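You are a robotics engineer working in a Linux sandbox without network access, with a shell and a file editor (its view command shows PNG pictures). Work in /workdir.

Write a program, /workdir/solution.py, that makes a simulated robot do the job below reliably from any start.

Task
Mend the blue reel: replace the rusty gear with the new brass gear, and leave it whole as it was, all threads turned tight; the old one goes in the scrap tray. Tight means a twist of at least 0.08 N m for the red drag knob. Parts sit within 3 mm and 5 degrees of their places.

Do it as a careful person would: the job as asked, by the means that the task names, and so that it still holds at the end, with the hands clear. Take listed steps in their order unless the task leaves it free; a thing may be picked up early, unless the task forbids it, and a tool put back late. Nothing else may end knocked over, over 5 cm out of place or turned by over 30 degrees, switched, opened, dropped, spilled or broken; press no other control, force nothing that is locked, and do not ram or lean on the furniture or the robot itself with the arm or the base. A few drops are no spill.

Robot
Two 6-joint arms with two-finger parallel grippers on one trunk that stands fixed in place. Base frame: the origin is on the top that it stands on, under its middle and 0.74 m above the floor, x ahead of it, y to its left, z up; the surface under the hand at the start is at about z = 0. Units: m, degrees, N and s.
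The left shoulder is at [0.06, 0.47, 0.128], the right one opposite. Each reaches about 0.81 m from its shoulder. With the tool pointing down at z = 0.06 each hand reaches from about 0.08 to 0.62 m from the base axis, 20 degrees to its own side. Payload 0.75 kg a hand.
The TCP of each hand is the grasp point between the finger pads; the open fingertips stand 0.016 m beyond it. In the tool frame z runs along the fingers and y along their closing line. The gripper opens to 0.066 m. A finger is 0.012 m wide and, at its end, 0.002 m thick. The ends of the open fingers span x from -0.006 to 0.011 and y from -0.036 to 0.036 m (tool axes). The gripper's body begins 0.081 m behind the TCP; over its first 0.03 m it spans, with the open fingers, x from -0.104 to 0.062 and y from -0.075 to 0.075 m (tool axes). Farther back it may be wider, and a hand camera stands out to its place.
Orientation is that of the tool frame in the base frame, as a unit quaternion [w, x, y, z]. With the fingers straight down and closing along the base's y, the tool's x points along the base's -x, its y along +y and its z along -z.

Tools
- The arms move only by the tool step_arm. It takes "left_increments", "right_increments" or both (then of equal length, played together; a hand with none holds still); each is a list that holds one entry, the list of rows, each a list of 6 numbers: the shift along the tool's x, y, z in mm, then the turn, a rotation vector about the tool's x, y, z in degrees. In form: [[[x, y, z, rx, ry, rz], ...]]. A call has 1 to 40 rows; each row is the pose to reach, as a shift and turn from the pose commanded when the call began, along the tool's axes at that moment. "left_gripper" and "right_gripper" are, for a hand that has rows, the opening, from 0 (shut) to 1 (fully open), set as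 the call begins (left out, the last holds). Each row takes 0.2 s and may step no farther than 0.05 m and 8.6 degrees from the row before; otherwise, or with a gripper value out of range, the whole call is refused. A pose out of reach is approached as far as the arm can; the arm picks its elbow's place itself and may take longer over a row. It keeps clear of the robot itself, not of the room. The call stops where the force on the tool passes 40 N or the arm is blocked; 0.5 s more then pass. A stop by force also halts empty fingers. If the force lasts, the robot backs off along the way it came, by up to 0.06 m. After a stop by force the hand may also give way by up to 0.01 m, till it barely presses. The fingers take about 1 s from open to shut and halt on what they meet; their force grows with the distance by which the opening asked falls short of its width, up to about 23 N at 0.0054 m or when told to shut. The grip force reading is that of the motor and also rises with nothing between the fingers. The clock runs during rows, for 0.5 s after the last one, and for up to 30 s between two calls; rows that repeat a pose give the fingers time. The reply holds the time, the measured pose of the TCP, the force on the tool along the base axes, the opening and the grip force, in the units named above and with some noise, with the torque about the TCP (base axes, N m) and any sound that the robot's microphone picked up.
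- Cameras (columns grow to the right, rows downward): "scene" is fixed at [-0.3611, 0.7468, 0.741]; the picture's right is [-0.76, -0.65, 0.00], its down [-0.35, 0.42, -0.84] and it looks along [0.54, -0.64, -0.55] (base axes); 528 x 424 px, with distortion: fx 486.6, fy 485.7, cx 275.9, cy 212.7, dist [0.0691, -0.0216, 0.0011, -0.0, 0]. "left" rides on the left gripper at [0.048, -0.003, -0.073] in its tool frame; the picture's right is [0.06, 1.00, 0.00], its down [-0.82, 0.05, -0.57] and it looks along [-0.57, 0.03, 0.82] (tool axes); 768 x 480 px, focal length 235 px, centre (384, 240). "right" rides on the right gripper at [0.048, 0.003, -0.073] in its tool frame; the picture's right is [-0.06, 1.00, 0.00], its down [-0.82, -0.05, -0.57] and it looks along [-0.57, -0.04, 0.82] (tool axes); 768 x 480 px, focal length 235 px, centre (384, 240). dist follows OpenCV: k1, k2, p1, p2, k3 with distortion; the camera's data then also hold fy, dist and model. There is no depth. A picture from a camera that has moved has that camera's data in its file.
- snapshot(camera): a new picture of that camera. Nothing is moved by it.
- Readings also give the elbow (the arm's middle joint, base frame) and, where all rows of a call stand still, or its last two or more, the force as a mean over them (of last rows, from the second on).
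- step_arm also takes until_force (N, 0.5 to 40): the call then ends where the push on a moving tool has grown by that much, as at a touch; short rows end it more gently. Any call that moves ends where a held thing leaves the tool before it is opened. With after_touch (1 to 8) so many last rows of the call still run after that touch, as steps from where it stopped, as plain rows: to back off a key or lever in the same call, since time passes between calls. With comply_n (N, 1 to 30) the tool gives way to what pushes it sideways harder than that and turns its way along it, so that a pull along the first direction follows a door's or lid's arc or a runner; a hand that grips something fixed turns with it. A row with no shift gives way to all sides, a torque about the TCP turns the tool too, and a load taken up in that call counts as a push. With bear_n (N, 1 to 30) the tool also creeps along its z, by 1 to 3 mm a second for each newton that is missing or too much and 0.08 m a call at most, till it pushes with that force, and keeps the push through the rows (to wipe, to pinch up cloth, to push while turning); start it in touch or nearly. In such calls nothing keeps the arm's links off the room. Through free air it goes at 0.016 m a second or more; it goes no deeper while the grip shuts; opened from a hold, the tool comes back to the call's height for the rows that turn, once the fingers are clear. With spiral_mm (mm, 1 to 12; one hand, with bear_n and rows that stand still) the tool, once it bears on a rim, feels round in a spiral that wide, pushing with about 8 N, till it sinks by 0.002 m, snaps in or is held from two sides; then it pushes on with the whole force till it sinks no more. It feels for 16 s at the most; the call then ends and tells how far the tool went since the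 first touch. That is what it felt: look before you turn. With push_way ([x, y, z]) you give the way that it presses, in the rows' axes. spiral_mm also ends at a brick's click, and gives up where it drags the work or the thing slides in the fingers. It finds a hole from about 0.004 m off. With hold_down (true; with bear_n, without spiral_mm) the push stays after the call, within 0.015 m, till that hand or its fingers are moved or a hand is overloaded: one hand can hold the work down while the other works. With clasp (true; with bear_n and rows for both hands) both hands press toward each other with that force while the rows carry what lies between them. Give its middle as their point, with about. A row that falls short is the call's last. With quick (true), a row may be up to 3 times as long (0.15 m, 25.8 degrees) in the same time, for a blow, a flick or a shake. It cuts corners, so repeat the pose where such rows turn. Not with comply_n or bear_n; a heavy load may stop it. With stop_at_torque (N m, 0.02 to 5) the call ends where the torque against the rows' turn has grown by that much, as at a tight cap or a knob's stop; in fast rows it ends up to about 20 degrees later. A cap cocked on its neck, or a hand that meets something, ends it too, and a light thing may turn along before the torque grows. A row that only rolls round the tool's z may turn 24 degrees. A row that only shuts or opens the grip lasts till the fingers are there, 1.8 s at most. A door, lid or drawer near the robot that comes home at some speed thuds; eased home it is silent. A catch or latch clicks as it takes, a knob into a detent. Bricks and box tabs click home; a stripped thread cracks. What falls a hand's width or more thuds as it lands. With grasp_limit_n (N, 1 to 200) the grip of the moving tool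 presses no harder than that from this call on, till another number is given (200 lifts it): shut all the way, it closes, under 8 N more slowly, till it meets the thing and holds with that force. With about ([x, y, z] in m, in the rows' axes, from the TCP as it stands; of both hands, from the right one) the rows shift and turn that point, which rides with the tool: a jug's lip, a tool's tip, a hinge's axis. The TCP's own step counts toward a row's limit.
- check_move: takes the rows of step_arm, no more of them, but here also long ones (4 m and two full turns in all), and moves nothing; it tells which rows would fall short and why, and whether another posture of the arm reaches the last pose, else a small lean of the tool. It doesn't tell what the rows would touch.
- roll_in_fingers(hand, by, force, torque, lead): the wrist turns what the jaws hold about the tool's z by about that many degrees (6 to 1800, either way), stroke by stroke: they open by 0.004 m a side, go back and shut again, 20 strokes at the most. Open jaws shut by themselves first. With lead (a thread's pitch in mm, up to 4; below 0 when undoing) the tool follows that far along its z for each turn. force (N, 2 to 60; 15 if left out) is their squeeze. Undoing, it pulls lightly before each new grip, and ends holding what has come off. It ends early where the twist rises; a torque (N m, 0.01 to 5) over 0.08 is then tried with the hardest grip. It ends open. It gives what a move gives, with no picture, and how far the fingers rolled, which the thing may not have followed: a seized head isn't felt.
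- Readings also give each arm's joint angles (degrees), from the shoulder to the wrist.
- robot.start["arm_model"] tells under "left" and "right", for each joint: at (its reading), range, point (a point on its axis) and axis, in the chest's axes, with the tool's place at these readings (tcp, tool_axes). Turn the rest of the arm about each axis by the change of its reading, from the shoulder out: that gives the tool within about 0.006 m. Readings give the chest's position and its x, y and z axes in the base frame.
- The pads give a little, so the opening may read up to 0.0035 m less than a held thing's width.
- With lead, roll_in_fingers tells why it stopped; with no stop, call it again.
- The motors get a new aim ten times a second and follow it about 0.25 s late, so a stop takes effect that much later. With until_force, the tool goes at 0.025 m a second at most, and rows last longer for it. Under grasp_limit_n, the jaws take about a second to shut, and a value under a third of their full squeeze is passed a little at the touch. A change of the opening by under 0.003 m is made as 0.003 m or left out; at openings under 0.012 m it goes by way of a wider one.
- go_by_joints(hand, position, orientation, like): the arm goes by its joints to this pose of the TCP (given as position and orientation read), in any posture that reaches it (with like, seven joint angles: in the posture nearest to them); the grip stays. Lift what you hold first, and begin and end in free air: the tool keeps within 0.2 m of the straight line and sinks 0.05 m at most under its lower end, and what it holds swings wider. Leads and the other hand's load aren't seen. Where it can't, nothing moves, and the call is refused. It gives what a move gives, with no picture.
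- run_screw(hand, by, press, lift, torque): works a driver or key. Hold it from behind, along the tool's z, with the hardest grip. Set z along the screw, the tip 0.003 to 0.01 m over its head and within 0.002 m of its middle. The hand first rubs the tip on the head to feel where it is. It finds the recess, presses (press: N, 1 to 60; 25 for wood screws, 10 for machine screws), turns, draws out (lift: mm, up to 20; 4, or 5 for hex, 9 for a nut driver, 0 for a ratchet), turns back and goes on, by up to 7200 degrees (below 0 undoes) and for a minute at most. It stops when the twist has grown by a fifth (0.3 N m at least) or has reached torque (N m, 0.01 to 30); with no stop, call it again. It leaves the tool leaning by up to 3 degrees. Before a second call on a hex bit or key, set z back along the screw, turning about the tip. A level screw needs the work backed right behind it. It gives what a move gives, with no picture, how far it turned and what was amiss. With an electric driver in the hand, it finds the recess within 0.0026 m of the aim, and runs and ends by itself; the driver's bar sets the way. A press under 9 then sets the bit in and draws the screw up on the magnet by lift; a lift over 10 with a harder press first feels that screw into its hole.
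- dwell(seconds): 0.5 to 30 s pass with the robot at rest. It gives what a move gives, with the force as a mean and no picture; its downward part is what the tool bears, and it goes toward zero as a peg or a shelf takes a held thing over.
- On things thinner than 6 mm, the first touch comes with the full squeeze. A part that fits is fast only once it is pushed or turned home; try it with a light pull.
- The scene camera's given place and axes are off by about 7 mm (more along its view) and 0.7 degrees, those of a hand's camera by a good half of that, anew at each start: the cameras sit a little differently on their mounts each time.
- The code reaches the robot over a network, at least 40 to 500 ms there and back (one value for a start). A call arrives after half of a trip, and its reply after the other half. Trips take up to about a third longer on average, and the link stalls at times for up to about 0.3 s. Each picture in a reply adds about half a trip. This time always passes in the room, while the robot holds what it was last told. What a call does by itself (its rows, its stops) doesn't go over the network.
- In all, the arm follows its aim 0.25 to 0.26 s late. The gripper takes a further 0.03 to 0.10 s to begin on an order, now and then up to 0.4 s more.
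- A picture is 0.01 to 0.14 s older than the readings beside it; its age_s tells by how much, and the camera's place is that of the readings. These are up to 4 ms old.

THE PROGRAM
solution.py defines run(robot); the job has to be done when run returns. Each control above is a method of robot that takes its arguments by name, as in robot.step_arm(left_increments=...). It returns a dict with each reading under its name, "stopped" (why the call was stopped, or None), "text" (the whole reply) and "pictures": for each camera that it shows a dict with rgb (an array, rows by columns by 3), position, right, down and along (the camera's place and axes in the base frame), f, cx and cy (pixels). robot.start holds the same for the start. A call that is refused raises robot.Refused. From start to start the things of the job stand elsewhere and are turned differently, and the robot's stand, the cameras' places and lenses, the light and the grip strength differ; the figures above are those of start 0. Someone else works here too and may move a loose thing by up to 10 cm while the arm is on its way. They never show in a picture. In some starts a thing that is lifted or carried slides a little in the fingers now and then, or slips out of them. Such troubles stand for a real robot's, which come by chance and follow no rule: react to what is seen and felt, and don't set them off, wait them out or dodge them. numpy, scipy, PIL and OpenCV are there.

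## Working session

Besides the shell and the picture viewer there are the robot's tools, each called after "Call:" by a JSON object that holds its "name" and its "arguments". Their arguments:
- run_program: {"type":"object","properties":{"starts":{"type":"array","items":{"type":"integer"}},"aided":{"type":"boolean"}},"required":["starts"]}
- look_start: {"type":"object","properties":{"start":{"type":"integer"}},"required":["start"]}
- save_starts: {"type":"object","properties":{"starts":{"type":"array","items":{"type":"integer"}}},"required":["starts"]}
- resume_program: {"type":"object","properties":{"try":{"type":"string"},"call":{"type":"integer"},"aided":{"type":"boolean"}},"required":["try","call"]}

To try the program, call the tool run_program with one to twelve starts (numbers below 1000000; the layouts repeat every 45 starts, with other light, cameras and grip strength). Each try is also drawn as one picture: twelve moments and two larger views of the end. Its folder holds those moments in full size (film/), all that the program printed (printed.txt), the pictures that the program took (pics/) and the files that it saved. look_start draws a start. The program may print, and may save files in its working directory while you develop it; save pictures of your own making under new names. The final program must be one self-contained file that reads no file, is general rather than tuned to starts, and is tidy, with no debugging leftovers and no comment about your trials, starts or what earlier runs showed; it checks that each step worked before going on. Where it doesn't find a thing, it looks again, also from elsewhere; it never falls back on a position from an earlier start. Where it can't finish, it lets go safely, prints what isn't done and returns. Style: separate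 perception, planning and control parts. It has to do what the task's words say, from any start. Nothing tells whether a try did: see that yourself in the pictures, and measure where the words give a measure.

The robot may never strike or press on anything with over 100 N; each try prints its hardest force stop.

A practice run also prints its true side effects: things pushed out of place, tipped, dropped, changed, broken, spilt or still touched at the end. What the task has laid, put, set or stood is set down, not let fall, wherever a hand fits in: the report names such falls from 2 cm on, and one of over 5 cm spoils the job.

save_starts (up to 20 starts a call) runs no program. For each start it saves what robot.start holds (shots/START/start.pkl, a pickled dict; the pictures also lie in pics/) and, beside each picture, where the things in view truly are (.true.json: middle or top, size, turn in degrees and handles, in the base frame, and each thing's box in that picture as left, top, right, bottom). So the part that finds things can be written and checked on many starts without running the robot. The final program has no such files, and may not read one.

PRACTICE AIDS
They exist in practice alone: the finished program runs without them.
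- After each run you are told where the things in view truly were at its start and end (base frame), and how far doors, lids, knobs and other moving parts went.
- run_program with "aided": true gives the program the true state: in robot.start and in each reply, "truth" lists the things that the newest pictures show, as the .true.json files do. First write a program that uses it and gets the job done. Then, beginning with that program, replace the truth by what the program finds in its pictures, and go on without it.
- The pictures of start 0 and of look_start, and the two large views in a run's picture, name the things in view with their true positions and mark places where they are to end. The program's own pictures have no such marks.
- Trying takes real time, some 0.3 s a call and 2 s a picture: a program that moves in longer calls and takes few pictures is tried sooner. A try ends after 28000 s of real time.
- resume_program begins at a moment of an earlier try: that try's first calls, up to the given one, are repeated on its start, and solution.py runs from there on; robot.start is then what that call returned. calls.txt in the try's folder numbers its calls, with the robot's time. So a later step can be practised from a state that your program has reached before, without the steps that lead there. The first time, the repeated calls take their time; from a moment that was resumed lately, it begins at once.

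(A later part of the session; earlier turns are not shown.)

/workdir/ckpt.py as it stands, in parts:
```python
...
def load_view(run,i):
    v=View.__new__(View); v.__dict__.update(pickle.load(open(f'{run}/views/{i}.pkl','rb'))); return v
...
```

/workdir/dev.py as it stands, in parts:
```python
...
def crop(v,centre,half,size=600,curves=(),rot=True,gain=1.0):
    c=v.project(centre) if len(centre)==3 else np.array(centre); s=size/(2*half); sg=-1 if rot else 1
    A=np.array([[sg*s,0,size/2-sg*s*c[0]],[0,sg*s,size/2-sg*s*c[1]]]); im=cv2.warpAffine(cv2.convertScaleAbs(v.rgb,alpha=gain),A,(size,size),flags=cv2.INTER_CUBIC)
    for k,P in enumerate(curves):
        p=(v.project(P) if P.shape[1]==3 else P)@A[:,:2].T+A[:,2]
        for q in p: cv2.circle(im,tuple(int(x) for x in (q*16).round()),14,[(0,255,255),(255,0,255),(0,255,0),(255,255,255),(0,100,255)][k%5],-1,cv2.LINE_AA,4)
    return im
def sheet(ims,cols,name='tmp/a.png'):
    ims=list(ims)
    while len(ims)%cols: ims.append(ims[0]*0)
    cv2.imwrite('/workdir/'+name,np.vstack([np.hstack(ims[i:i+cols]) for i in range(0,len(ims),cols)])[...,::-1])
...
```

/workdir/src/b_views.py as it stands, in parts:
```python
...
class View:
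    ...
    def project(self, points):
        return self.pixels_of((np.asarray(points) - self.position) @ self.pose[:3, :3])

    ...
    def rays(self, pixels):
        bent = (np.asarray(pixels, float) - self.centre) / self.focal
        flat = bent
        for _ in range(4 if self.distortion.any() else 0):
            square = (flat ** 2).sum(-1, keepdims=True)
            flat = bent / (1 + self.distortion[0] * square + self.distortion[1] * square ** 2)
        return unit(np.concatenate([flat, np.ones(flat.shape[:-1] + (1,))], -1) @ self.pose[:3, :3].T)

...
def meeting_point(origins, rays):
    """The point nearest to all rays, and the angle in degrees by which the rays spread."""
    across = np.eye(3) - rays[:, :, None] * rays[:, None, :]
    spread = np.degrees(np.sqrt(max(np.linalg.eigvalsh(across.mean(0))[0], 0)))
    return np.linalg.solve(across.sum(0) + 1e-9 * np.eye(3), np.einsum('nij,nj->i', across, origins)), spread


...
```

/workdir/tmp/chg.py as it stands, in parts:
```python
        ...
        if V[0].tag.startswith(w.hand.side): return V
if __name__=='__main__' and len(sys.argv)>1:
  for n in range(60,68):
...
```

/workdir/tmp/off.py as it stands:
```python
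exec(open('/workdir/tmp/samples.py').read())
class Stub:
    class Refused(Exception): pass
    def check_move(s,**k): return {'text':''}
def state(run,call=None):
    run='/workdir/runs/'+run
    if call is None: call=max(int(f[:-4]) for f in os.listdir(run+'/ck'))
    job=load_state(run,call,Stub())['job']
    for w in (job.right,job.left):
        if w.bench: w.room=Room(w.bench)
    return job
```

```bash
cd /workdir; X="< travel|fit_outlines" tmp/lt 027_start72 425 900
```

```text
 430 SABOTAGE brass gear back [226.7 0.1 251.]
 432 SOUND ['heard: thud']
 434 !! thread_on sabotage
 434 > recover #207
 435 > rest #208
 445 TRUE brass gear [547. 12. 6. 0.]
 448 < read_reel count 0 tip [155.2 -53.9 175.8] axis [155.4 -53.9 175.8] lift 0.0
 448 > search brass gear #215
 475 < new_things views [56, 57, 58, 59, 60, 61, 62] [202.4 -31.9 42.2] [229.9 -73.6 75.3] [159.2 -64.8 72.7]
 475 > inspect brass gear [202.4 -31.9 42.2] 
 521 < fit_any_pose views [63, 64, 65, 66] from [202.4 -31.9 42.2] -> ([186.5 -24.2 39.] t102.8, 0.2918) middle [186.6 -29.6 37.8]
 521 > inspect brass gear [229.9 -73.6 75.3] 
 560 < fit_any_pose views [67, 68, 69, 70] from [229.9 -73.6 75.3] -> ([231.3 -64.6 82.5] t98.3, 0.1922) middle [231.8 -70.1 81.7]
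 560 > inspect brass gear [159.2 -64.8 72.7] 
 601 < fit_any_pose views [71, 72, 73, 74] from [159.2 -64.8 72.7] -> ([146.6 -56. 66.8] t59.9, 0.2376) middle [144. -59.9 69.5]
 601 > spot brass gear 
 601 < search_outlines views [56, 57, 58, 59, 60, 61, 62] from [200. -180. 4.6] -> ([-12. -14. 4.6], 0.4185)
 601 > inspect brass gear [-12. -14. 10.1] 
 601 > rest #273
 618 > search brass gear #275
 618 > inspect brass gear [241.2 6. 8.5] 
 661 < fit_any_pose views [75, 76, 77, 78] from [241.2 6. 8.5] -> ([225.2 0.9 16.5] t124.1, 0.1517) middle [229.8 1. 13.4]
 702 < new_things views [79, 80, 81, 82, 83, 84, 85] [204.1 -14.2 13.6] [197.4 -44.6 66.8] [188.9 -19.1 42.5] [542.5 16.7 5.8] [543.7 15.5 4.9]
 702 > inspect brass gear [204.1 -14.2 13.6] 
 731 < fit_any_pose views [86, 87, 88, 89] from [204.1 -14.2 13.6] -> ([211.6 -19.1 9.] t70.2, 0.2007) middle [206.4 -18.8 10.8]
 731 > inspect brass gear [197.4 -44.6 66.8] 
 768 < fit_any_pose views [90, 91, 92, 93] from [197.4 -44.6 66.8] -> ([217.3 -32.4 62.6] t74.2, 0.2278) middle [216. -37.5 64.]
 768 > inspect brass gear [188.9 -19.1 42.5] 
 806 < fit_any_pose views [94, 95, 96, 97] from [188.9 -19.1 42.5] -> ([181.4 -23.7 33.3] t47.2, 0.2582) middle [181.5 -27.8 37.]
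 806 > inspect brass gear [542.5 16.7 8.5] 
 830 STOP stopped in row 30 (left hand): the force on the tool passed its limit at 50 N (the readings are from after the stop) [528.6 27.9 254.1] gap 
 830 !! travel the left arm was stopped: stopped in row 30 (left hand): the force on the tool passed its limit at 50 N (the readings are from after th
 830 > recover #349
 834 > rest #352
 845 TRUE brass gear [610. 13. 6. 0.]
 849 < read_reel count 0 tip [155. -54.1 175.8] axis [155.4 -53.9 175.8] lift 0.0
 849 > search brass gear #360
 876 < new_things views [101, 102, 103, 104, 105, 106, 107] [377.4 -227.5 180.] [418.9 -63. 91.6] [379.8 -349.4 84.3] [455.8 -2.6 135.2] [453. -325.7 
 876 > inspect brass gear [377.4 -227.5 180.] 
```

View /workdir/runs/027_start72/film.png

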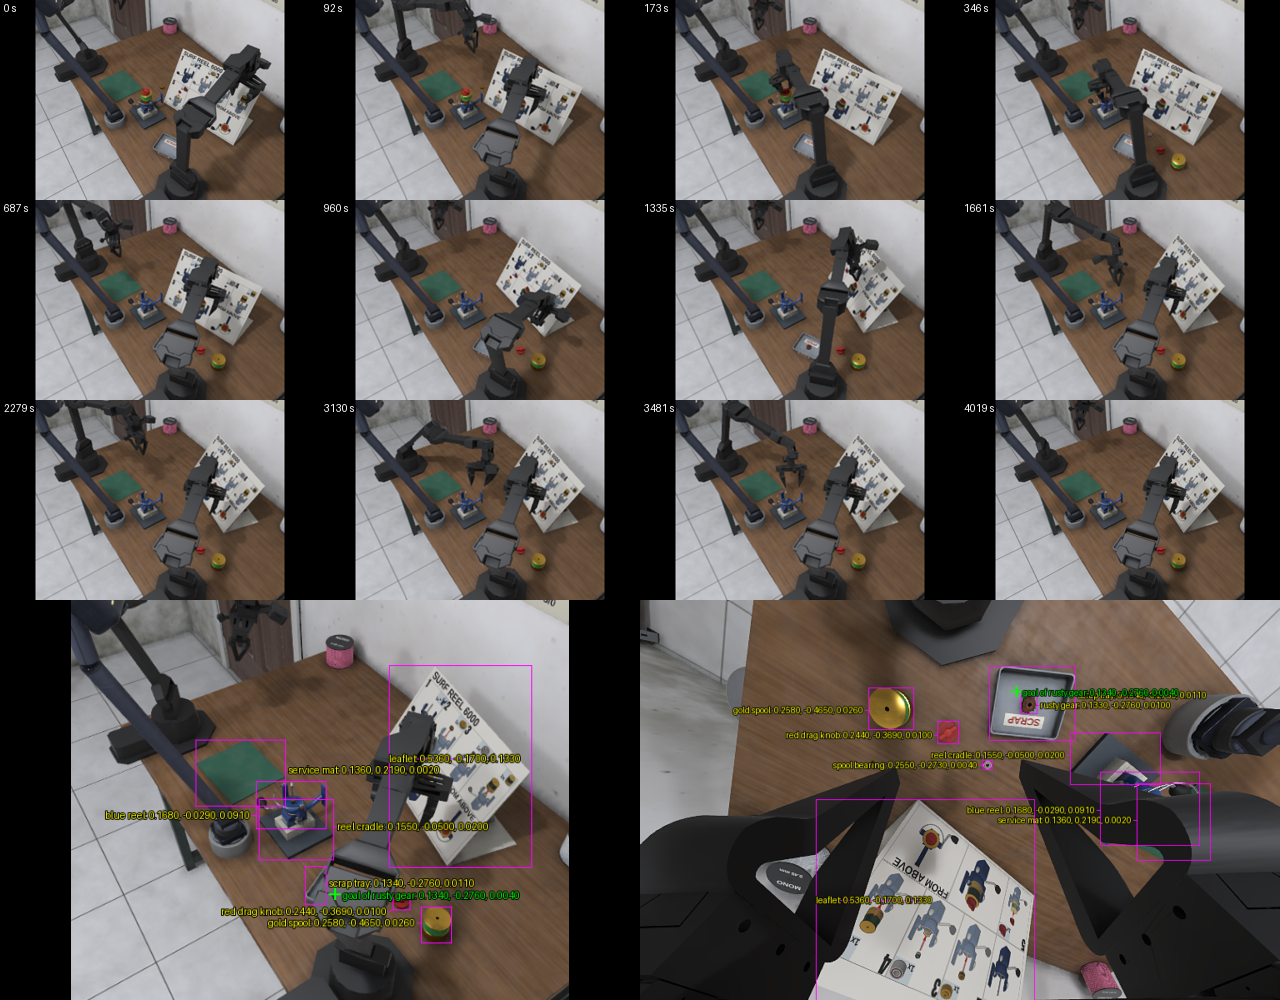

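```bash
cd /workdir; for n in 73 74 75 76; do echo == $n; grep -E "STOP|SABOT|!!|=====" runs/027_start$n/log.txt | sed -e 's/  */ /g' | cut -c1-110 | head -12; done
```

```text
== 73
 0 ===== survey
 114 ===== unscrew_knob
 232 ===== strip_reel
 242 SABOTAGE drag knob away [ 249.9 -183.9 248.9]
 246 !! set_down sabotage
 2070 ===== withdraw
== 74
 0 ===== survey
 112 ===== unscrew_knob
 229 ===== strip_reel
 319 ===== scrap_rusty_gear
 344 STOP stopped in row 1 (right hand): the held thing left the tool; the commanded pose is now the measured 
 344 !! travel the right arm was stopped: stopped in row 1 (right hand): the held thing left the tool; the com
 753 !! grip something is in the way of the left hand
 942 STOP stopped in row 6 (right hand): the force on the tool passed its limit at 41 N (the readings are from
 942 !! move the right arm was stopped: stopped in row 6 (right hand): the force on the tool passed its limit 
 1220 STOP stopped in row 6 (right hand): the force on the tool passed its limit at 41 N (the readings are fro
 1220 !! move the right arm was stopped: stopped in row 6 (right hand): the force on the tool passed its limit
 1543 !! inspect the right hand cannot reach [0.245 0.138 0.204]
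== 75
 0 ===== survey
 136 ===== unscrew_knob
 275 ===== strip_reel
 379 ===== scrap_rusty_gear
 411 SABOTAGE rusty gear away [ 122.3 -131.1 254.5]
 416 !! set_down sabotage
 510 !! examine the rusty gear is not where it was
 617 !! examine the rusty gear is not where it was
 732 !! examine the rusty gear is not where it was
 840 !! examine the rusty gear is not where it was
 948 !! examine the rusty gear is not where it was
 1068 STOP stopped in row 4 (right hand): the force on the tool passed its limit at 49 N (the readings are fro
== 76
 0 ===== survey
 133 ===== unscrew_knob
 265 ===== strip_reel
 313 SABOTAGE spool away [246.5 -56.2 245.6]
 317 !! set_down sabotage
 466 !! grip something is in the way of the right hand
```

```bash
cd /workdir; X="< travel" tmp/lt 027_start73 240 400; echo; X="< travel|fit_outlines" tmp/lt 027_start74 340 945
```

```text
 242 SABOTAGE drag knob away [249.9 -183.9 248.9]
 245 SOUND ['heard: thud']
 246 !! set_down sabotage
 246 > recover #112
 252 TRUE red drag knob [191. -460. 11. 137.]
 255 < fit_outlines views [30, 31, 32] from [156.5 -50.9 173.6] t0.0 -> ([155.8 -52. 173.6] t0.0, 0.4734)
 255 < fit_outlines views [30, 31, 32] from [155.8 -52. 173.6] t0.0 -> ([156.4 -51.1 173.6] t0.0, 0.5842)
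 255 < read_reel count 3 tip [156.4 -51.1 173.6] axis [155.8 -52. 173.6] lift 0.0
 255 > search drag knob #119
 255 > inspect drag knob [255.2 -196.6 12.2] 
 290 < fit_any_pose views [33, 34, 35, 36] from [255.2 -196.6 12.2] -> ([269.7 -209.5 3.9] t140.2, 0.02086) middle [268.8 -215.5 -3.4]
 324 < new_things views [37, 38, 39, 40, 41, 42, 43] [190.8 -461.7 10.4]
 324 > inspect drag knob [190.8 -461.7 12.2] 
 333 SOUND ["right hand out of reach, approached as far as the arm can: row 29 (row 29: the arm would meet the robot's body; short by"]
 346 SOUND ["right hand out of reach, approached as far as the arm can: row 15 (row 15: the arm would meet the robot's body; short by"]
 366 < fit_any_pose views [44, 45, 46, 47] from [190.8 -461.7 12.2] -> ([194.9 -456.8 20.2] t138.8, 0.4934) middle [191.6 -462.1 13.1]
 366 < choose_grasp none
 366 > spot drag knob 
 366 < search_outlines views [37, 38, 39, 40, 41, 42, 43] from [200. -180. 2.7] -> ([194. -460. 2.7], 0.5922)
 366 > inspect drag knob [194. -460. 12.2] 

 341 < grip held [3.3 -0.5 18.5] t179.5 lean 0
 343 < move [154.4 -47.8 209.3] err [0.8 -0. 0.9] gap 0.023
 343 > put_in_tray #160
 343 < choose_grasp (102.8, 0) pitch 0 room 4
 343 > set_down [138. -247. 8.4] 102.8 0 
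 344 STOP stopped in row 1 (right hand): the held thing left the tool [154.3 -47.8 211.5] gap 0.0
 344 SOUND ['heard: thud']
 344 !! travel the right arm was stopped: stopped in row 1 (right hand): the held thing left the tool
 344 > recover #162
 347 > clear_tip rusty gear 
 347 > inspect rusty gear [153.1 -51.2 177.3] 
 356 TRUE spool bearing [328. -530. 4. 0.]
 356 TRUE rusty gear [235. -5. 6. 0.]
 373 < fit_any_pose views [41, 42, 43, 44] from [153.1 -51.2 177.3] -> ([162.2 -57.5 181.8] t51.6, 0.177) middle [162.5 -53.2 185.2]
 386 < read_reel count 0 tip [153.3 -50.8 171.8] axis [152.9 -51. 171.8] lift 0.0
 386 > search rusty gear #184
 412 < new_things views [48, 49, 50, 51, 52, 53, 54] [198. -46.5 58.9] [227.7 -63.6 65.6] [164.8 -75.3 87.9]
 412 > inspect rusty gear [198. -46.5 58.9] 
 453 < fit_any_pose views [55, 56, 57, 58] from [198. -46.5 58.9] -> ([214.2 -42.2 64.9] t87.9, 0.1912) middle [212.9 -36.8 65.1]
 453 > inspect rusty gear [227.7 -63.6 65.6] 
 501 < fit_any_pose views [59, 60, 61, 62] from [227.7 -63.6 65.6] -> ([233.7 -68.7 69.2] t79.9, 0.1563) middle [228.3 -68.6 70.1]
 501 > inspect rusty gear [164.8 -75.3 87.9] 
 527 < fit_any_pose views [63, 64, 65, 66] from [164.8 -75.3 87.9] -> ([170.2 -68.2 77.9] t57.3, 0.2346) middle [166.9 -64.9 80.9]
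 527 > spot rusty gear 
 527 < search_outlines views [48, 49, 50, 51, 52, 53, 54] from [200. -180. 4.4] -> ([334. -354. 4.4], 0.4481)
 527 > inspect rusty gear [334. -354. 9.9] 
 565 < fit_any_pose views [67, 68, 69, 70] from [334. -354. 9.9] -> ([329.9 -348.3 20.9] t70.8, 0.2063) middle [335.1 -347.8 22.7]
 565 > rest #253
 577 > search rusty gear #254
 601 < new_things views [71, 72, 73, 74, 75, 76, 77] [222.3 -19. 5.9] [211.6 -43. 69.9] [246.4 2. 4.2] [296.2 -483.8 19.6] [272.2 -358.9 7.2] [343. -5
 601 > inspect rusty gear [222.3 -19. 11.9] 
 636 < fit_any_pose views [78, 79, 80, 81] from [222.3 -19. 11.9] -> ([238.7 -2.4 3.] t38.1, 0.2675) middle [235.5 -3.6 7.3]
 636 > inspect rusty gear [211.6 -43. 69.9] 
 675 < fit_any_pose views [82, 83, 84, 85] from [211.6 -43. 69.9] -> ([209.8 -24.2 66.4] t68.2, 0.1735) middle [213.4 -27.8 68.4]
 675 > inspect rusty gear [246.4 2. 11.9] 
 720 < fit_any_pose views [86, 87, 88, 89] from [246.4 2. 11.9] -> ([244.6 0.7 5.6] t6.0, 0.4467) middle [245.1 0.6 11.1]
 720 < choose_grasp (43.47, -27) pitch 4 room -4
 740 < read_reel count 0 tip [165.3 -44.9 176.] axis [165.6 -45.2 176.] lift 0.0
 740 > pick_up rusty gear #317
 740 < choose_grasp (-132.5, 36) pitch 0 room -4
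 740 > examine rusty gear [248.1 4.5 23.6] t144.0 
 749 < move [275.3 37. 96.7] err [-1.2 1.5 -1.9] gap 0.0659
 750 < move [248.1 4.7 83.2] err [-0.1 0.2 -0.4] gap 0.0659
 752 < move [252.3 9.5 47.6] err [-0.2 -0. -2.7] gap 0.0421
 752 > grip rusty gear [248.9 5.6 2.3] t0.0 -132.5 36 0.0022 
 753 < move [254.5 8.4 27.3] err [2. -1. 7.1] gap 0.0418
 753 !! grip something is in the way of the left hand
 753 > recover #329
 760 > rest #333
 772 < read_reel count 0 tip [153.2 -49.8 171.8] axis [152.7 -50.9 171.8] lift 0.0
 772 > search rusty gear #340
 798 < new_things views [99, 100, 101, 102, 103, 104, 105] [200.3 -42.7 54.7] [230.8 -18.7 16.2] [401.5 -52.2 153.6] [340.8 -85. 94.9] [364. -92.4 93.
 798 > inspect rusty gear [200.3 -42.7 54.7] 
 840 < fit_any_pose views [106, 107, 108, 109] from [200.3 -42.7 54.7] -> ([207.8 -31.4 66.5] t75.1, 0.1862) middle [213.1 -31.4 68.]
 840 > inspect rusty gear [230.8 -18.7 16.2] 
 902 < fit_any_pose views [110, 111, 112, 113] from [230.8 -18.7 16.2] -> ([230.1 -4.5 1.6] t13.4, 0.3934) middle [231.4 -4.6 7.]
 902 < choose_grasp (37.97, 0) pitch 10 room -4
 902 > see_tray #385
 928 < find_tray (tray [136. -246. 8.4] 90, 0.9204)
 928 > pick_up rusty gear #390
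 928 < choose_grasp (37.97, 0) pitch 0 room -3
 928 > examine rusty gear [231.3 -3.5 20.1] t180.0 
 937 < move [263.8 23.5 116.1] err [-0.6 1.2 1.] gap 0.0659
 938 < move [231.5 -3.9 98.4] err [0.2 -0.4 -1.7] gap 0.0659
 940 < move [234.4 3.7 71.1] err [0.8 7.8 21.5] gap 0.0408
 940 > grip rusty gear [232.5 -5. 1.] t0.0 37.97 0 0.0022 
 942 STOP stopped in row 6 (right hand): the force on the tool passed its limit at 41 N (the readings are from after the stop) [235.8 11.7 66.3] gap 0
 942 !! move the right arm was stopped: stopped in row 6 (right hand): the force on the tool passed its limit at 41 N (the readings are from after the
 942 > recover #404
```

```bash
cd /workdir; X="< travel|read_reel" tmp/lt 027_start75 410 512; echo; X="< travel|fit_outlines" tmp/lt 027_start76 312 470
```

```text
 411 SABOTAGE rusty gear away [122.3 -131.1 254.5]
 414 SOUND ['heard: thud']
 416 !! set_down sabotage
 416 > recover #163
 423 TRUE rusty gear [115. -140. 6. 0.]
 428 < fit_outlines views [41, 42, 43] from [155. -48.9 172.1] t0.0 -> ([155.1 -49.3 172.1] t0.0, 0.5456)
 428 < fit_outlines views [41, 42, 43] from [155.1 -49.3 172.1] t0.0 -> ([155.2 -49.2 172.1] t0.0, 0.3456)
 428 > search rusty gear #170
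 428 > inspect rusty gear [124.7 -135. 9.6] 
 466 < fit_any_pose views [44, 45, 46, 47] from [124.7 -135. 9.6] -> ([115.9 -138.6 1.5] t5.8, 0.4625) middle [115.7 -139.2 6.9]
 466 < choose_grasp (80.44, 36) pitch -6 room 1
 466 > see_tray #184
 494 < find_tray (tray [127. -228. 8.1] 78, 0.9244)
 494 > pick_up rusty gear #190
 494 < choose_grasp (80.44, 36) pitch 0 room 1
 494 > examine rusty gear [115. -143.8 19.4] t144.0 
 508 < move [156.1 -150.5 195.7] err [-0.3 0.3 1.3] gap 0.0659
 510 < move [115.9 -144.8 179.2] err [0.9 -0.9 -0.2] gap 0.0659
 510 !! examine the rusty gear is not where it was
 510 > recover #203

 313 SABOTAGE spool away [246.5 -56.2 245.6]
 317 !! set_down sabotage
 317 > recover #128
 325 TRUE spool bearing [155. 0. 125. 0.]
 325 TRUE gold spool [187. -386. 29. 90.]
 325 TRUE red drag knob [215. -155. 10. 0.]
 325 TRUE rusty gear [155. 0. 116. 0.]
 325 TRUE scrap tray [81. -235. 11. 0.]
 329 < read_reel count 2 tip [152.3 -1.4 172.] axis [152.9 -1.2 172.] lift 0.0
 329 > search spool #136
 329 > inspect spool [226.6 -42.5 26.4] 
 367 < fit_any_pose views [36, 37, 38, 39] from [226.6 -42.5 26.4] -> ([248.7 -18.7 19.2] t25.5, 0.1034) middle [240.2 -26. 42.6]
 410 < new_things views [40, 41, 42, 43, 44, 45, 46] [187.7 -390.1 22.4] [53.5 -276.9 36.2] [100.9 -235.1 -22.8] [211. 29.1 16.1] [128.5 -249.6 35.4] 
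 410 > inspect spool [187.7 -390.1 26.4] 
 451 < fit_any_pose views [47, 48, 49, 50] from [187.7 -390.1 26.4] -> ([209.1 -387.5 27.8] t87.1, 0.4185) middle [183.1 -387. 29.1]
 451 < choose_grasp (-2.939, 0) pitch -87 room 10
 451 > take_from_shaft bearing #179
 451 > grip bearing [152.9 -1.2 123.] t0.0 78.89 0 0.0016 
 466 < move [146.7 -5.5 138.] err [-6.4 -5.7 -2.5] gap 0.0353
 466 !! grip something is in the way of the right hand
 466 > recover #180
```

```bash
cd /workdir; cat dev.py | head -60; cat tmp/samples.py; sed -n 1,256p src/b_views.py | grep -n -E "^def |^class |    def "
```

```text
import pickle,sys,glob,time
for f in sorted(glob.glob('/workdir/src/[a-y]_*.py')): exec(compile(open(f).read(),f,'exec'))
np.set_printoptions(precision=4,suppress=True,linewidth=200)
def oldviews(run):
    d=pickle.load(open(run+'/log.pkl','rb')); ch=Chain(d['start'],'right'); M=ArmModel(ch)
    return M,[View(l['pic'],np.array(l['read']['right_joint angles'])[ch.moving]) for l in d['log']]
class Rec:
    """development recorder"""
    def __init__(s): s.f=open('log.txt','w'); s.views=[]; s.t0=time.time()
    def __call__(s,*a): print(f'[{time.time()-s.t0:.0f}]',*a,file=s.f,flush=True)
    def mv(s,H,*poses,**kw):
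        st=H.move(*poses,**kw); s('move',poses[-1][:3,3],'err',difference(H.pose,poses[-1]).round(2),'F',H.reply[H.side+'_force'],'gap',H.gap,st,H.reply['clock']); return st
    def look(s,H,tag=''):
        v=H.look(); s.views.append((tag,{k:x for k,x in v.__dict__.items() if k!='blurred'})); return v
    def truth(s,H,names=('gear','spool','knob','bearing','cradle')):
        for t in H.reply.get('truth') or []:
            if any(n in t['name'] for n in names): s('   ',t)
    def save(s,**kw): pickle.dump(dict(views=s.views,**kw),open('views.pkl','wb'))
def loadviews(run):
    d=pickle.load(open(run+'/views.pkl','rb')); out=[]
    for tag,x in d['views']:
        v=View.__new__(View); v.__dict__.update(x); v.tag=tag; v.blurred={}; out.append(v)
    return out
def circ(c,r,z,n=90):
    a=np.linspace(0,2*np.pi,n+1); return np.c_[c[0]+r*np.cos(a),c[1]+r*np.sin(a),z+0*a]
def crop(v,centre,half,size=600,curves=(),rot=True,gain=1.0):
    c=v.project(centre) if len(centre)==3 else np.array(centre); s=size/(2*half); sg=-1 if rot else 1
    A=np.array([[sg*s,0,size/2-sg*s*c[0]],[0,sg*s,size/2-sg*s*c[1]]]); im=cv2.warpAffine(cv2.convertScaleAbs(v.rgb,alpha=gain),A,(size,size),flags=cv2.INTER_CUBIC)
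    for k,P in enumerate(curves):
        p=(v.project(P) if P.shape[1]==3 else P)@A[:,:2].T+A[:,2]
        for q in p: cv2.circle(im,tuple(int(x) for x in (q*16).round()),14,[(0,255,255),(255,0,255),(0,255,0),(255,255,255),(0,100,255)][k%5],-1,cv2.LINE_AA,4)
    return im
def sheet(ims,cols,name='tmp/a.png'):
    ims=list(ims)
    while len(ims)%cols: ims.append(ims[0]*0)
    cv2.imwrite('/workdir/'+name,np.vstack([np.hstack(ims[i:i+cols]) for i in range(0,len(ims),cols)])[...,::-1])
def devhand(robot,n,side='right',err=None,bias=None):
    st=pickle.load(open(f'/workdir/shots/{n}/start.pkl','rb')); now=robot.start
    class Fake: start=st
    H=Hand(Fake,side); H.robot=robot
    if err: H.model.errors=pickle.load(open(f'/workdir/runs/{err}/err.pkl','rb'))
    if side+'_position' in now: H.note(now)
    else: H.note(robot.dwell(seconds=0.5))
    if bias is not None: H.bias=np.array(bias,float)
    H.aim=H.aim_for(H.joints)
    return H
def tr(robot,cam='right',names=('gear','spool','knob','bearing')):
    return [(t['name'],t['centre'],t['size'],t['yaw'],t['tilt'],t['foot_top_z']) for t in robot.snapshot(camera=cam)['truth'] if any(n in t['name'] for n in names)]
def rect(v,c,z,half,size=600,rings=(),gain=1.0):
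    u=(np.arange(size)-size/2+.5)*2*half/size; X,Y=np.meshgrid(u,-u)
    p=v.project(np.stack([c[0]+X,c[1]+Y,z+0*X],-1)).astype(np.float32)
    im=cv2.remap(cv2.convertScaleAbs(v.rgb,alpha=gain),p[...,0],p[...,1],cv2.INTER_CUBIC)
    for r in rings:
        for a in np.arange(0,360,10): cv2.circle(im,(int(16*(size/2+r/half*size/2*np.cos(np.radians(a)))),int(16*(size/2+r/half*size/2*np.sin(np.radians(a))))),20,(0,255,255),-1,cv2.LINE_AA,4)
    return im

def curves(lines,v,P):
    foot,rot=P[:3,3],P[:3,:3]
    return [foot+l.probes(unit(v.position-foot)@rot,0,36)[0]@rot.T for l in lines]
def truthof(n):
exec(open('/workdir/dev.py').read())
import re
PARTS={p.name:p for p in (KNOB,SPOOL,BEARING,RUSTY_GEAR,BRASS_GEAR)}
def samples(pat='026_*'):
    out=[]
    for run in sorted(glob.glob('/workdir/runs/'+pat)):
        for tag,ids,a,r in pickle.load(open(run+'/fits.pkl','rb')):
            if 'inspect:' in tag: out.append((run,tag.split('inspect:')[1].split('/')[0],ids,a[0],r))
    return out
def truth_of(run,name,ids):
    for i in ids:
        for t in load_view(run,i).truth or []:
            if name in t['name'] and not (name=='spool' and 'bearing' in t['name']): return t
5:class ArmModel:
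11:    def __init__(self, chain):
16:    def offsets(self):
19:    def tool(self, joints):
22:    def joints_for(self, pose, guess):
26:    def mount(self, view, errors):
30:    def camera(self, view, errors):
34:class View:
37:    def __init__(self, picture, joints):
48:    def correct(self, model):
54:    def position(self):
58:    def log_colours(self, blur):
63:    def project(self, points):
66:    def pixels_of(self, local):
74:    def rays(self, pixels):
82:    def on_level(self, pixels, height):
87:    def sample(self, image, points):
94:    def contains(self, pixels, margin=2):
99:def meeting_point(origins, rays):
106:def finger_shadow(views):
116:def find_fingertips(views, mount):
138:def find_features(view, hidden):
149:def match_features(first, second, features_1, features_2, slack):
164:def link_features(views, features, slack):
189:def block_matrix(blocks, columns, count):
195:def adjust_bundle(model, views, points, sightings, fingertips, tolerance):
204:    def fingertip_miss(errors):
244:def calibrate(model, views):
```

```bash
cd /workdir; cat > tmp/v1.py <<'EOF'
exec(open('/workdir/tmp/off.py').read())
run='/workdir/runs/027_start74'
ims=[load_view(run,i).rgb for i in (86,88,110,112)]
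sheet(ims,2)
print([ (t['name'],t['centre'],t['size'],t['yaw']) for t in load_view(run,110).truth])
EOF
python3 tmp/v1.py
```

```text
Traceback (most recent call last):
  File "/workdir/tmp/v1.py", line 5, in <module>
    print([ (t['name'],t['centre'],t['size'],t['yaw']) for t in load_view(run,110).truth])
                       ~^^^^^^^^^^
KeyError: 'centre'
```

View /workdir/tmp/a.png

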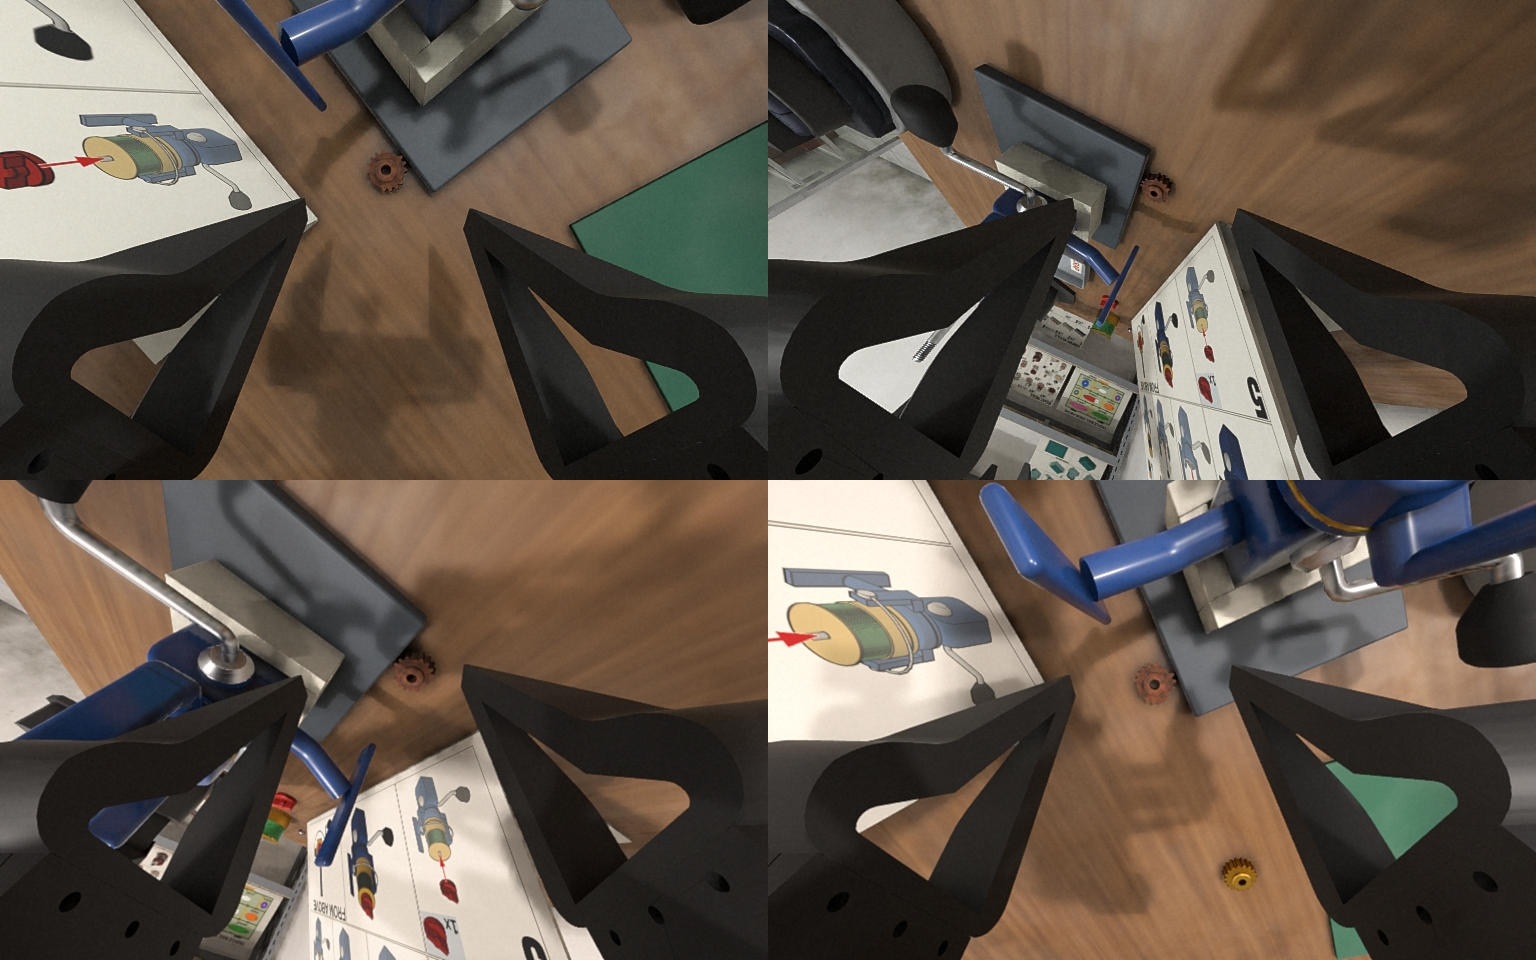

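```bash
cd /workdir; ls shots | wc -l; python3 - <<'EOF'
import json,glob
rows=[]
for d in sorted(glob.glob('shots/*'),key=lambda d:int(d.split('/')[1])):
    f=glob.glob(d+'/pics/*scene*.true.json')+glob.glob(d+'/*scene*.true.json')
    t=json.load(open(f[0])); t=t if isinstance(t,list) else t['things']
    t={x['name']:x for x in t}
    r,c=t.get('blue reel'),t.get('reel cradle')
    if len(rows)==0: print(r,c)
    rows.append(1)
    if r and c: print(d[6:],c['centre'][:2],c['yaw'],r['yaw'],r['size'],end=' | ')
EOF
```

```text
45
{'name': 'blue reel', 'centre': [0.169, -0.029, 0.091], 'size': [0.133, 0.151, 0.158], 'yaw': -90.0, 'tilt': 0, 'foot_top_z': [0.012, 0.17], 'box': [295, 209, 348, 269]} {'name': 'reel cradle', 'centre': [0.155, -0.05, 0.02], 'size': [0.15, 0.13, 0.04], 'yaw': -90.0, 'tilt': 0, 'foot_top_z': [0.0, 0.04], 'box': [285, 239, 364, 286]}
0 [0.155, -0.05] -90.0 -90.0 [0.133, 0.151, 0.158] | 1 [0.155, -0.05] -90.0 -90.0 [0.133, 0.151, 0.158] | 2 [0.155, -0.05] -90.0 -90.0 [0.133, 0.151, 0.158] | 3 [0.155, 0.0] -90.0 -90.0 [0.133, 0.151, 0.158] | 4 [0.155, -0.05] -90.0 -90.0 [0.133, 0.151, 0.158] | 5 [0.155, -0.05] -90.0 -90.0 [0.133, 0.151, 0.158] | 6 [0.155, -0.05] -90.0 -90.0 [0.133, 0.151, 0.158] | 7 [0.155, -0.05] -90.0 -90.0 [0.133, 0.151, 0.158] | 8 [0.155, -0.05] -90.0 -90.0 [0.133, 0.151, 0.158] | 9 [0.155, -0.05] -90.0 -90.0 [0.133, 0.151, 0.158] | 12 [0.155, -0.05] -90.0 -90.0 [0.133, 0.151, 0.158] | 13 [0.155, -0.05] -90.0 -90.0 [0.133, 0.151, 0.158] | 14 [0.155, -0.05] -90.0 -90.0 [0.133, 0.151, 0.158] | 15 [0.155, -0.05] -90.0 -90.0 [0.133, 0.151, 0.158] | 16 [0.155, -0.05] -90.0 -90.0 [0.133, 0.151, 0.158] | 17 [0.155, -0.05] -90.0 -90.0 [0.133, 0.151, 0.158] | 19 [0.155, 0.0] -90.0 -90.0 [0.133, 0.151, 0.158] | 20 [0.155, -0.05] -90.0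 -90.0 [0.133, 0.151, 0.158] | 21 [0.155, -0.05] -90.0 -90.0 [0.133, 0.151, 0.158] | 22 [0.155, 0.0] -90.0 -90.0 [0.133, 0.151, 0.158] | 23 [0.155, -0.05] -90.0 -90.0 [0.133, 0.151, 0.158] | 26 [0.155, -0.05] -90.0 -90.0 [0.133, 0.151, 0.158] | 27 [0.155, -0.05] -90.0 -90.0 [0.133, 0.151, 0.158] | 28 [0.155, -0.05] -90.0 -90.0 [0.133, 0.151, 0.158] | 29 [0.155, -0.05] -90.0 -90.0 [0.133, 0.151, 0.158] | 30 [0.155, -0.05] -90.0 -90.0 [0.133, 0.151, 0.158] | 31 [0.155, 0.0] -90.0 -90.0 [0.133, 0.151, 0.158] | 33 [0.155, -0.05] -90.0 -90.0 [0.133, 0.151, 0.158] | 34 [0.155, -0.05] -90.0 -90.0 [0.133, 0.151, 0.158] | 35 [0.155, -0.05] -90.0 -90.0 [0.133, 0.151, 0.158] | 36 [0.155, -0.05] -90.0 -90.0 [0.133, 0.151, 0.158] | 37 [0.155, -0.05] -90.0 -90.0 [0.133, 0.151, 0.158] | 38 [0.155, -0.05] -90.0 -90.0 [0.133, 0.151, 0.158] | 39 [0.155, -0.05] -90.0 -90.0 [0.133, 0.151, 0.158] | 41 [0.155, -0.05] -90.0 -90.0 [0.133, 0.151, 0.158] | 42 [0.155, -0.05] -90.0 -90.0 [0.133, 0.151, 0.158] | 44 [0.155, 0.0] -90.0 -90.0 [0.133, 0.151, 0.158] | 
```

```bash
cd /workdir; cat > tmp/v1.py <<'EOF'
exec(open('/workdir/tmp/off.py').read())
import io,contextlib
run='/workdir/runs/027_start74'
job=state('027_start74',253)
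print(job.right.tip,job.left.tip,job.right.bench.level,job.left.bench.level)
ims=[]
for i in (50,51,53,54,73,75,76,77,42):
    v=load_view(run,i); tip=(job.right if v.tag.startswith('right') else job.left).tip
    d=np.linalg.norm(v.position-(tip-0.09*UP)); im=crop(v,tip-0.09*UP,235*0.13/d,460,rot=False,gain=1.3)
    cv2.putText(im,f'{i} {((v.position-tip)*1e3).round()}',(5,20),0,0.6,(255,255,0),2); ims.append(im)
sheet(ims,3)
EOF
python3 tmp/v1.py
```

```text
[ 0.1533 -0.0508  0.1718] [ 0.1651 -0.0448  0.176 ] 0.004418650265069989 0.006383578129884747
```

View /workdir/tmp/a.png

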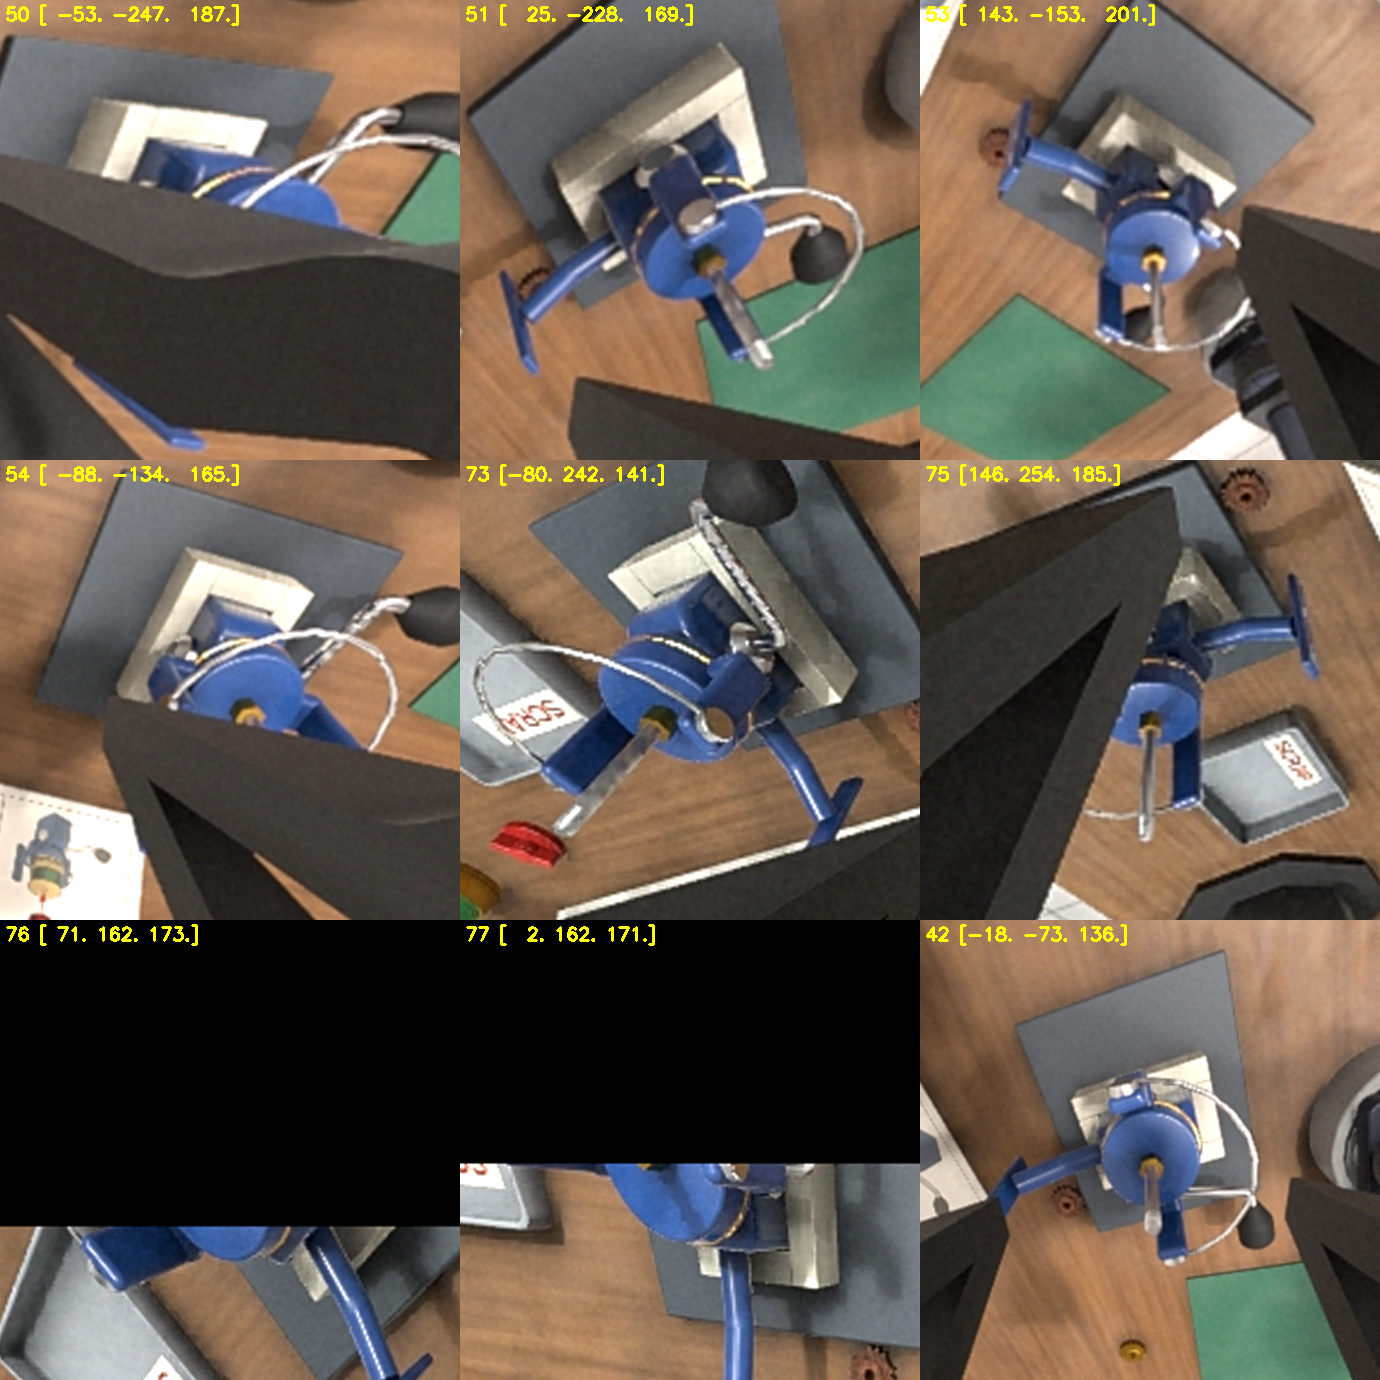

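```bash
cd /workdir; cat > tmp/v2.py <<'EOF'
exec(open('/workdir/tmp/off.py').read())
run='/workdir/runs/027_start74'
job=state('027_start74',253)
ids=(50,51,53,54,73,75,76,77,42); VV={i:load_view(run,i) for i in ids}
def tipof(v): return (job.right if v.tag.startswith('right') else job.left).tip
def ray(i,x,y):
    v=VV[i]; tip=tipof(v); c=tip-0.09*UP; half=235*0.13/np.linalg.norm(v.position-c); k=ids.index(i)
    p=v.project(c)+(np.array([x-460*(k%3),y-460*(k//3)])-230)*2*half/460
    return v.position-tip, v.rays(p)
def tri(name,*obs):
    o,r=map(np.array,zip(*[ray(*a) for a in obs])); m=meeting_point(o,r); print(name,(m[0]*1e3).round(),np.round(np.array(m[1])*1e3,1))
if __name__=='__main__':
  tri('foot top',(51,531,368),(53,1006,190),(75,1313,674))
  tri('foot low',(51,503,275),(53,1028,103),(75,1293,575))
  tri('stem foot',(51,527,315),(53,1022,148),(75,1298,630))
  tri('stem body',(51,612,250),(53,1108,185),(75,1195,640))
  tri('knob',(51,818,255),(54,440,615),(73,750,490),(42,1255,1225))
  tri('elbow',(51,812,220),(54,395,605),(73,698,510))
  tri('arm+',(51,740,352),(53,1108,332),(42,1172,1258),(73,715,725))
  tri('arm-',(51,697,215),(53,1210,235),(73,552,775),(75,1187,800),(42,1130,1080))
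  tri('block -x-y',(51,738,68),(54,185,562),(73,608,575),(42,1208,1060))
  tri('block +x-y',(51,552,165),(42,1072,1100),(53,1112,105))
  tri('plate +x-y',(51,468,118),(42,1017,1025))
  tri('plate -x+y',(54,402,553),(50,333,73))
  tri('plate -x-y',(42,1224,952),(53,1312,120),(73,530,525))
EOF
python3 tmp/v2.py
```

```text
foot top [ 86.   1. -59.] 34311.6
foot low [  86.   -1. -138.] 30499.8
stem foot [ 82.  -1. -95.] 32716.1
stem body [  29.    3. -111.] 31482.4
knob [ -50.   73. -107.] 28135.2
elbow [ -50.   50. -106.] 32674.3
arm+ [  0.  42. -46.] 31322.5
arm- [ -1. -42. -45.] 37258.9
block -x-y [ -40.  -31. -131.] 27328.2
block +x-y [  42.  -25. -154.] 14220.5
plate +x-y [  63.  -73. -163.] 12949.7
plate -x+y [ -65.   73. -159.] 5621.5
plate -x-y [ -63.  -74. -160.] 26195.7
```

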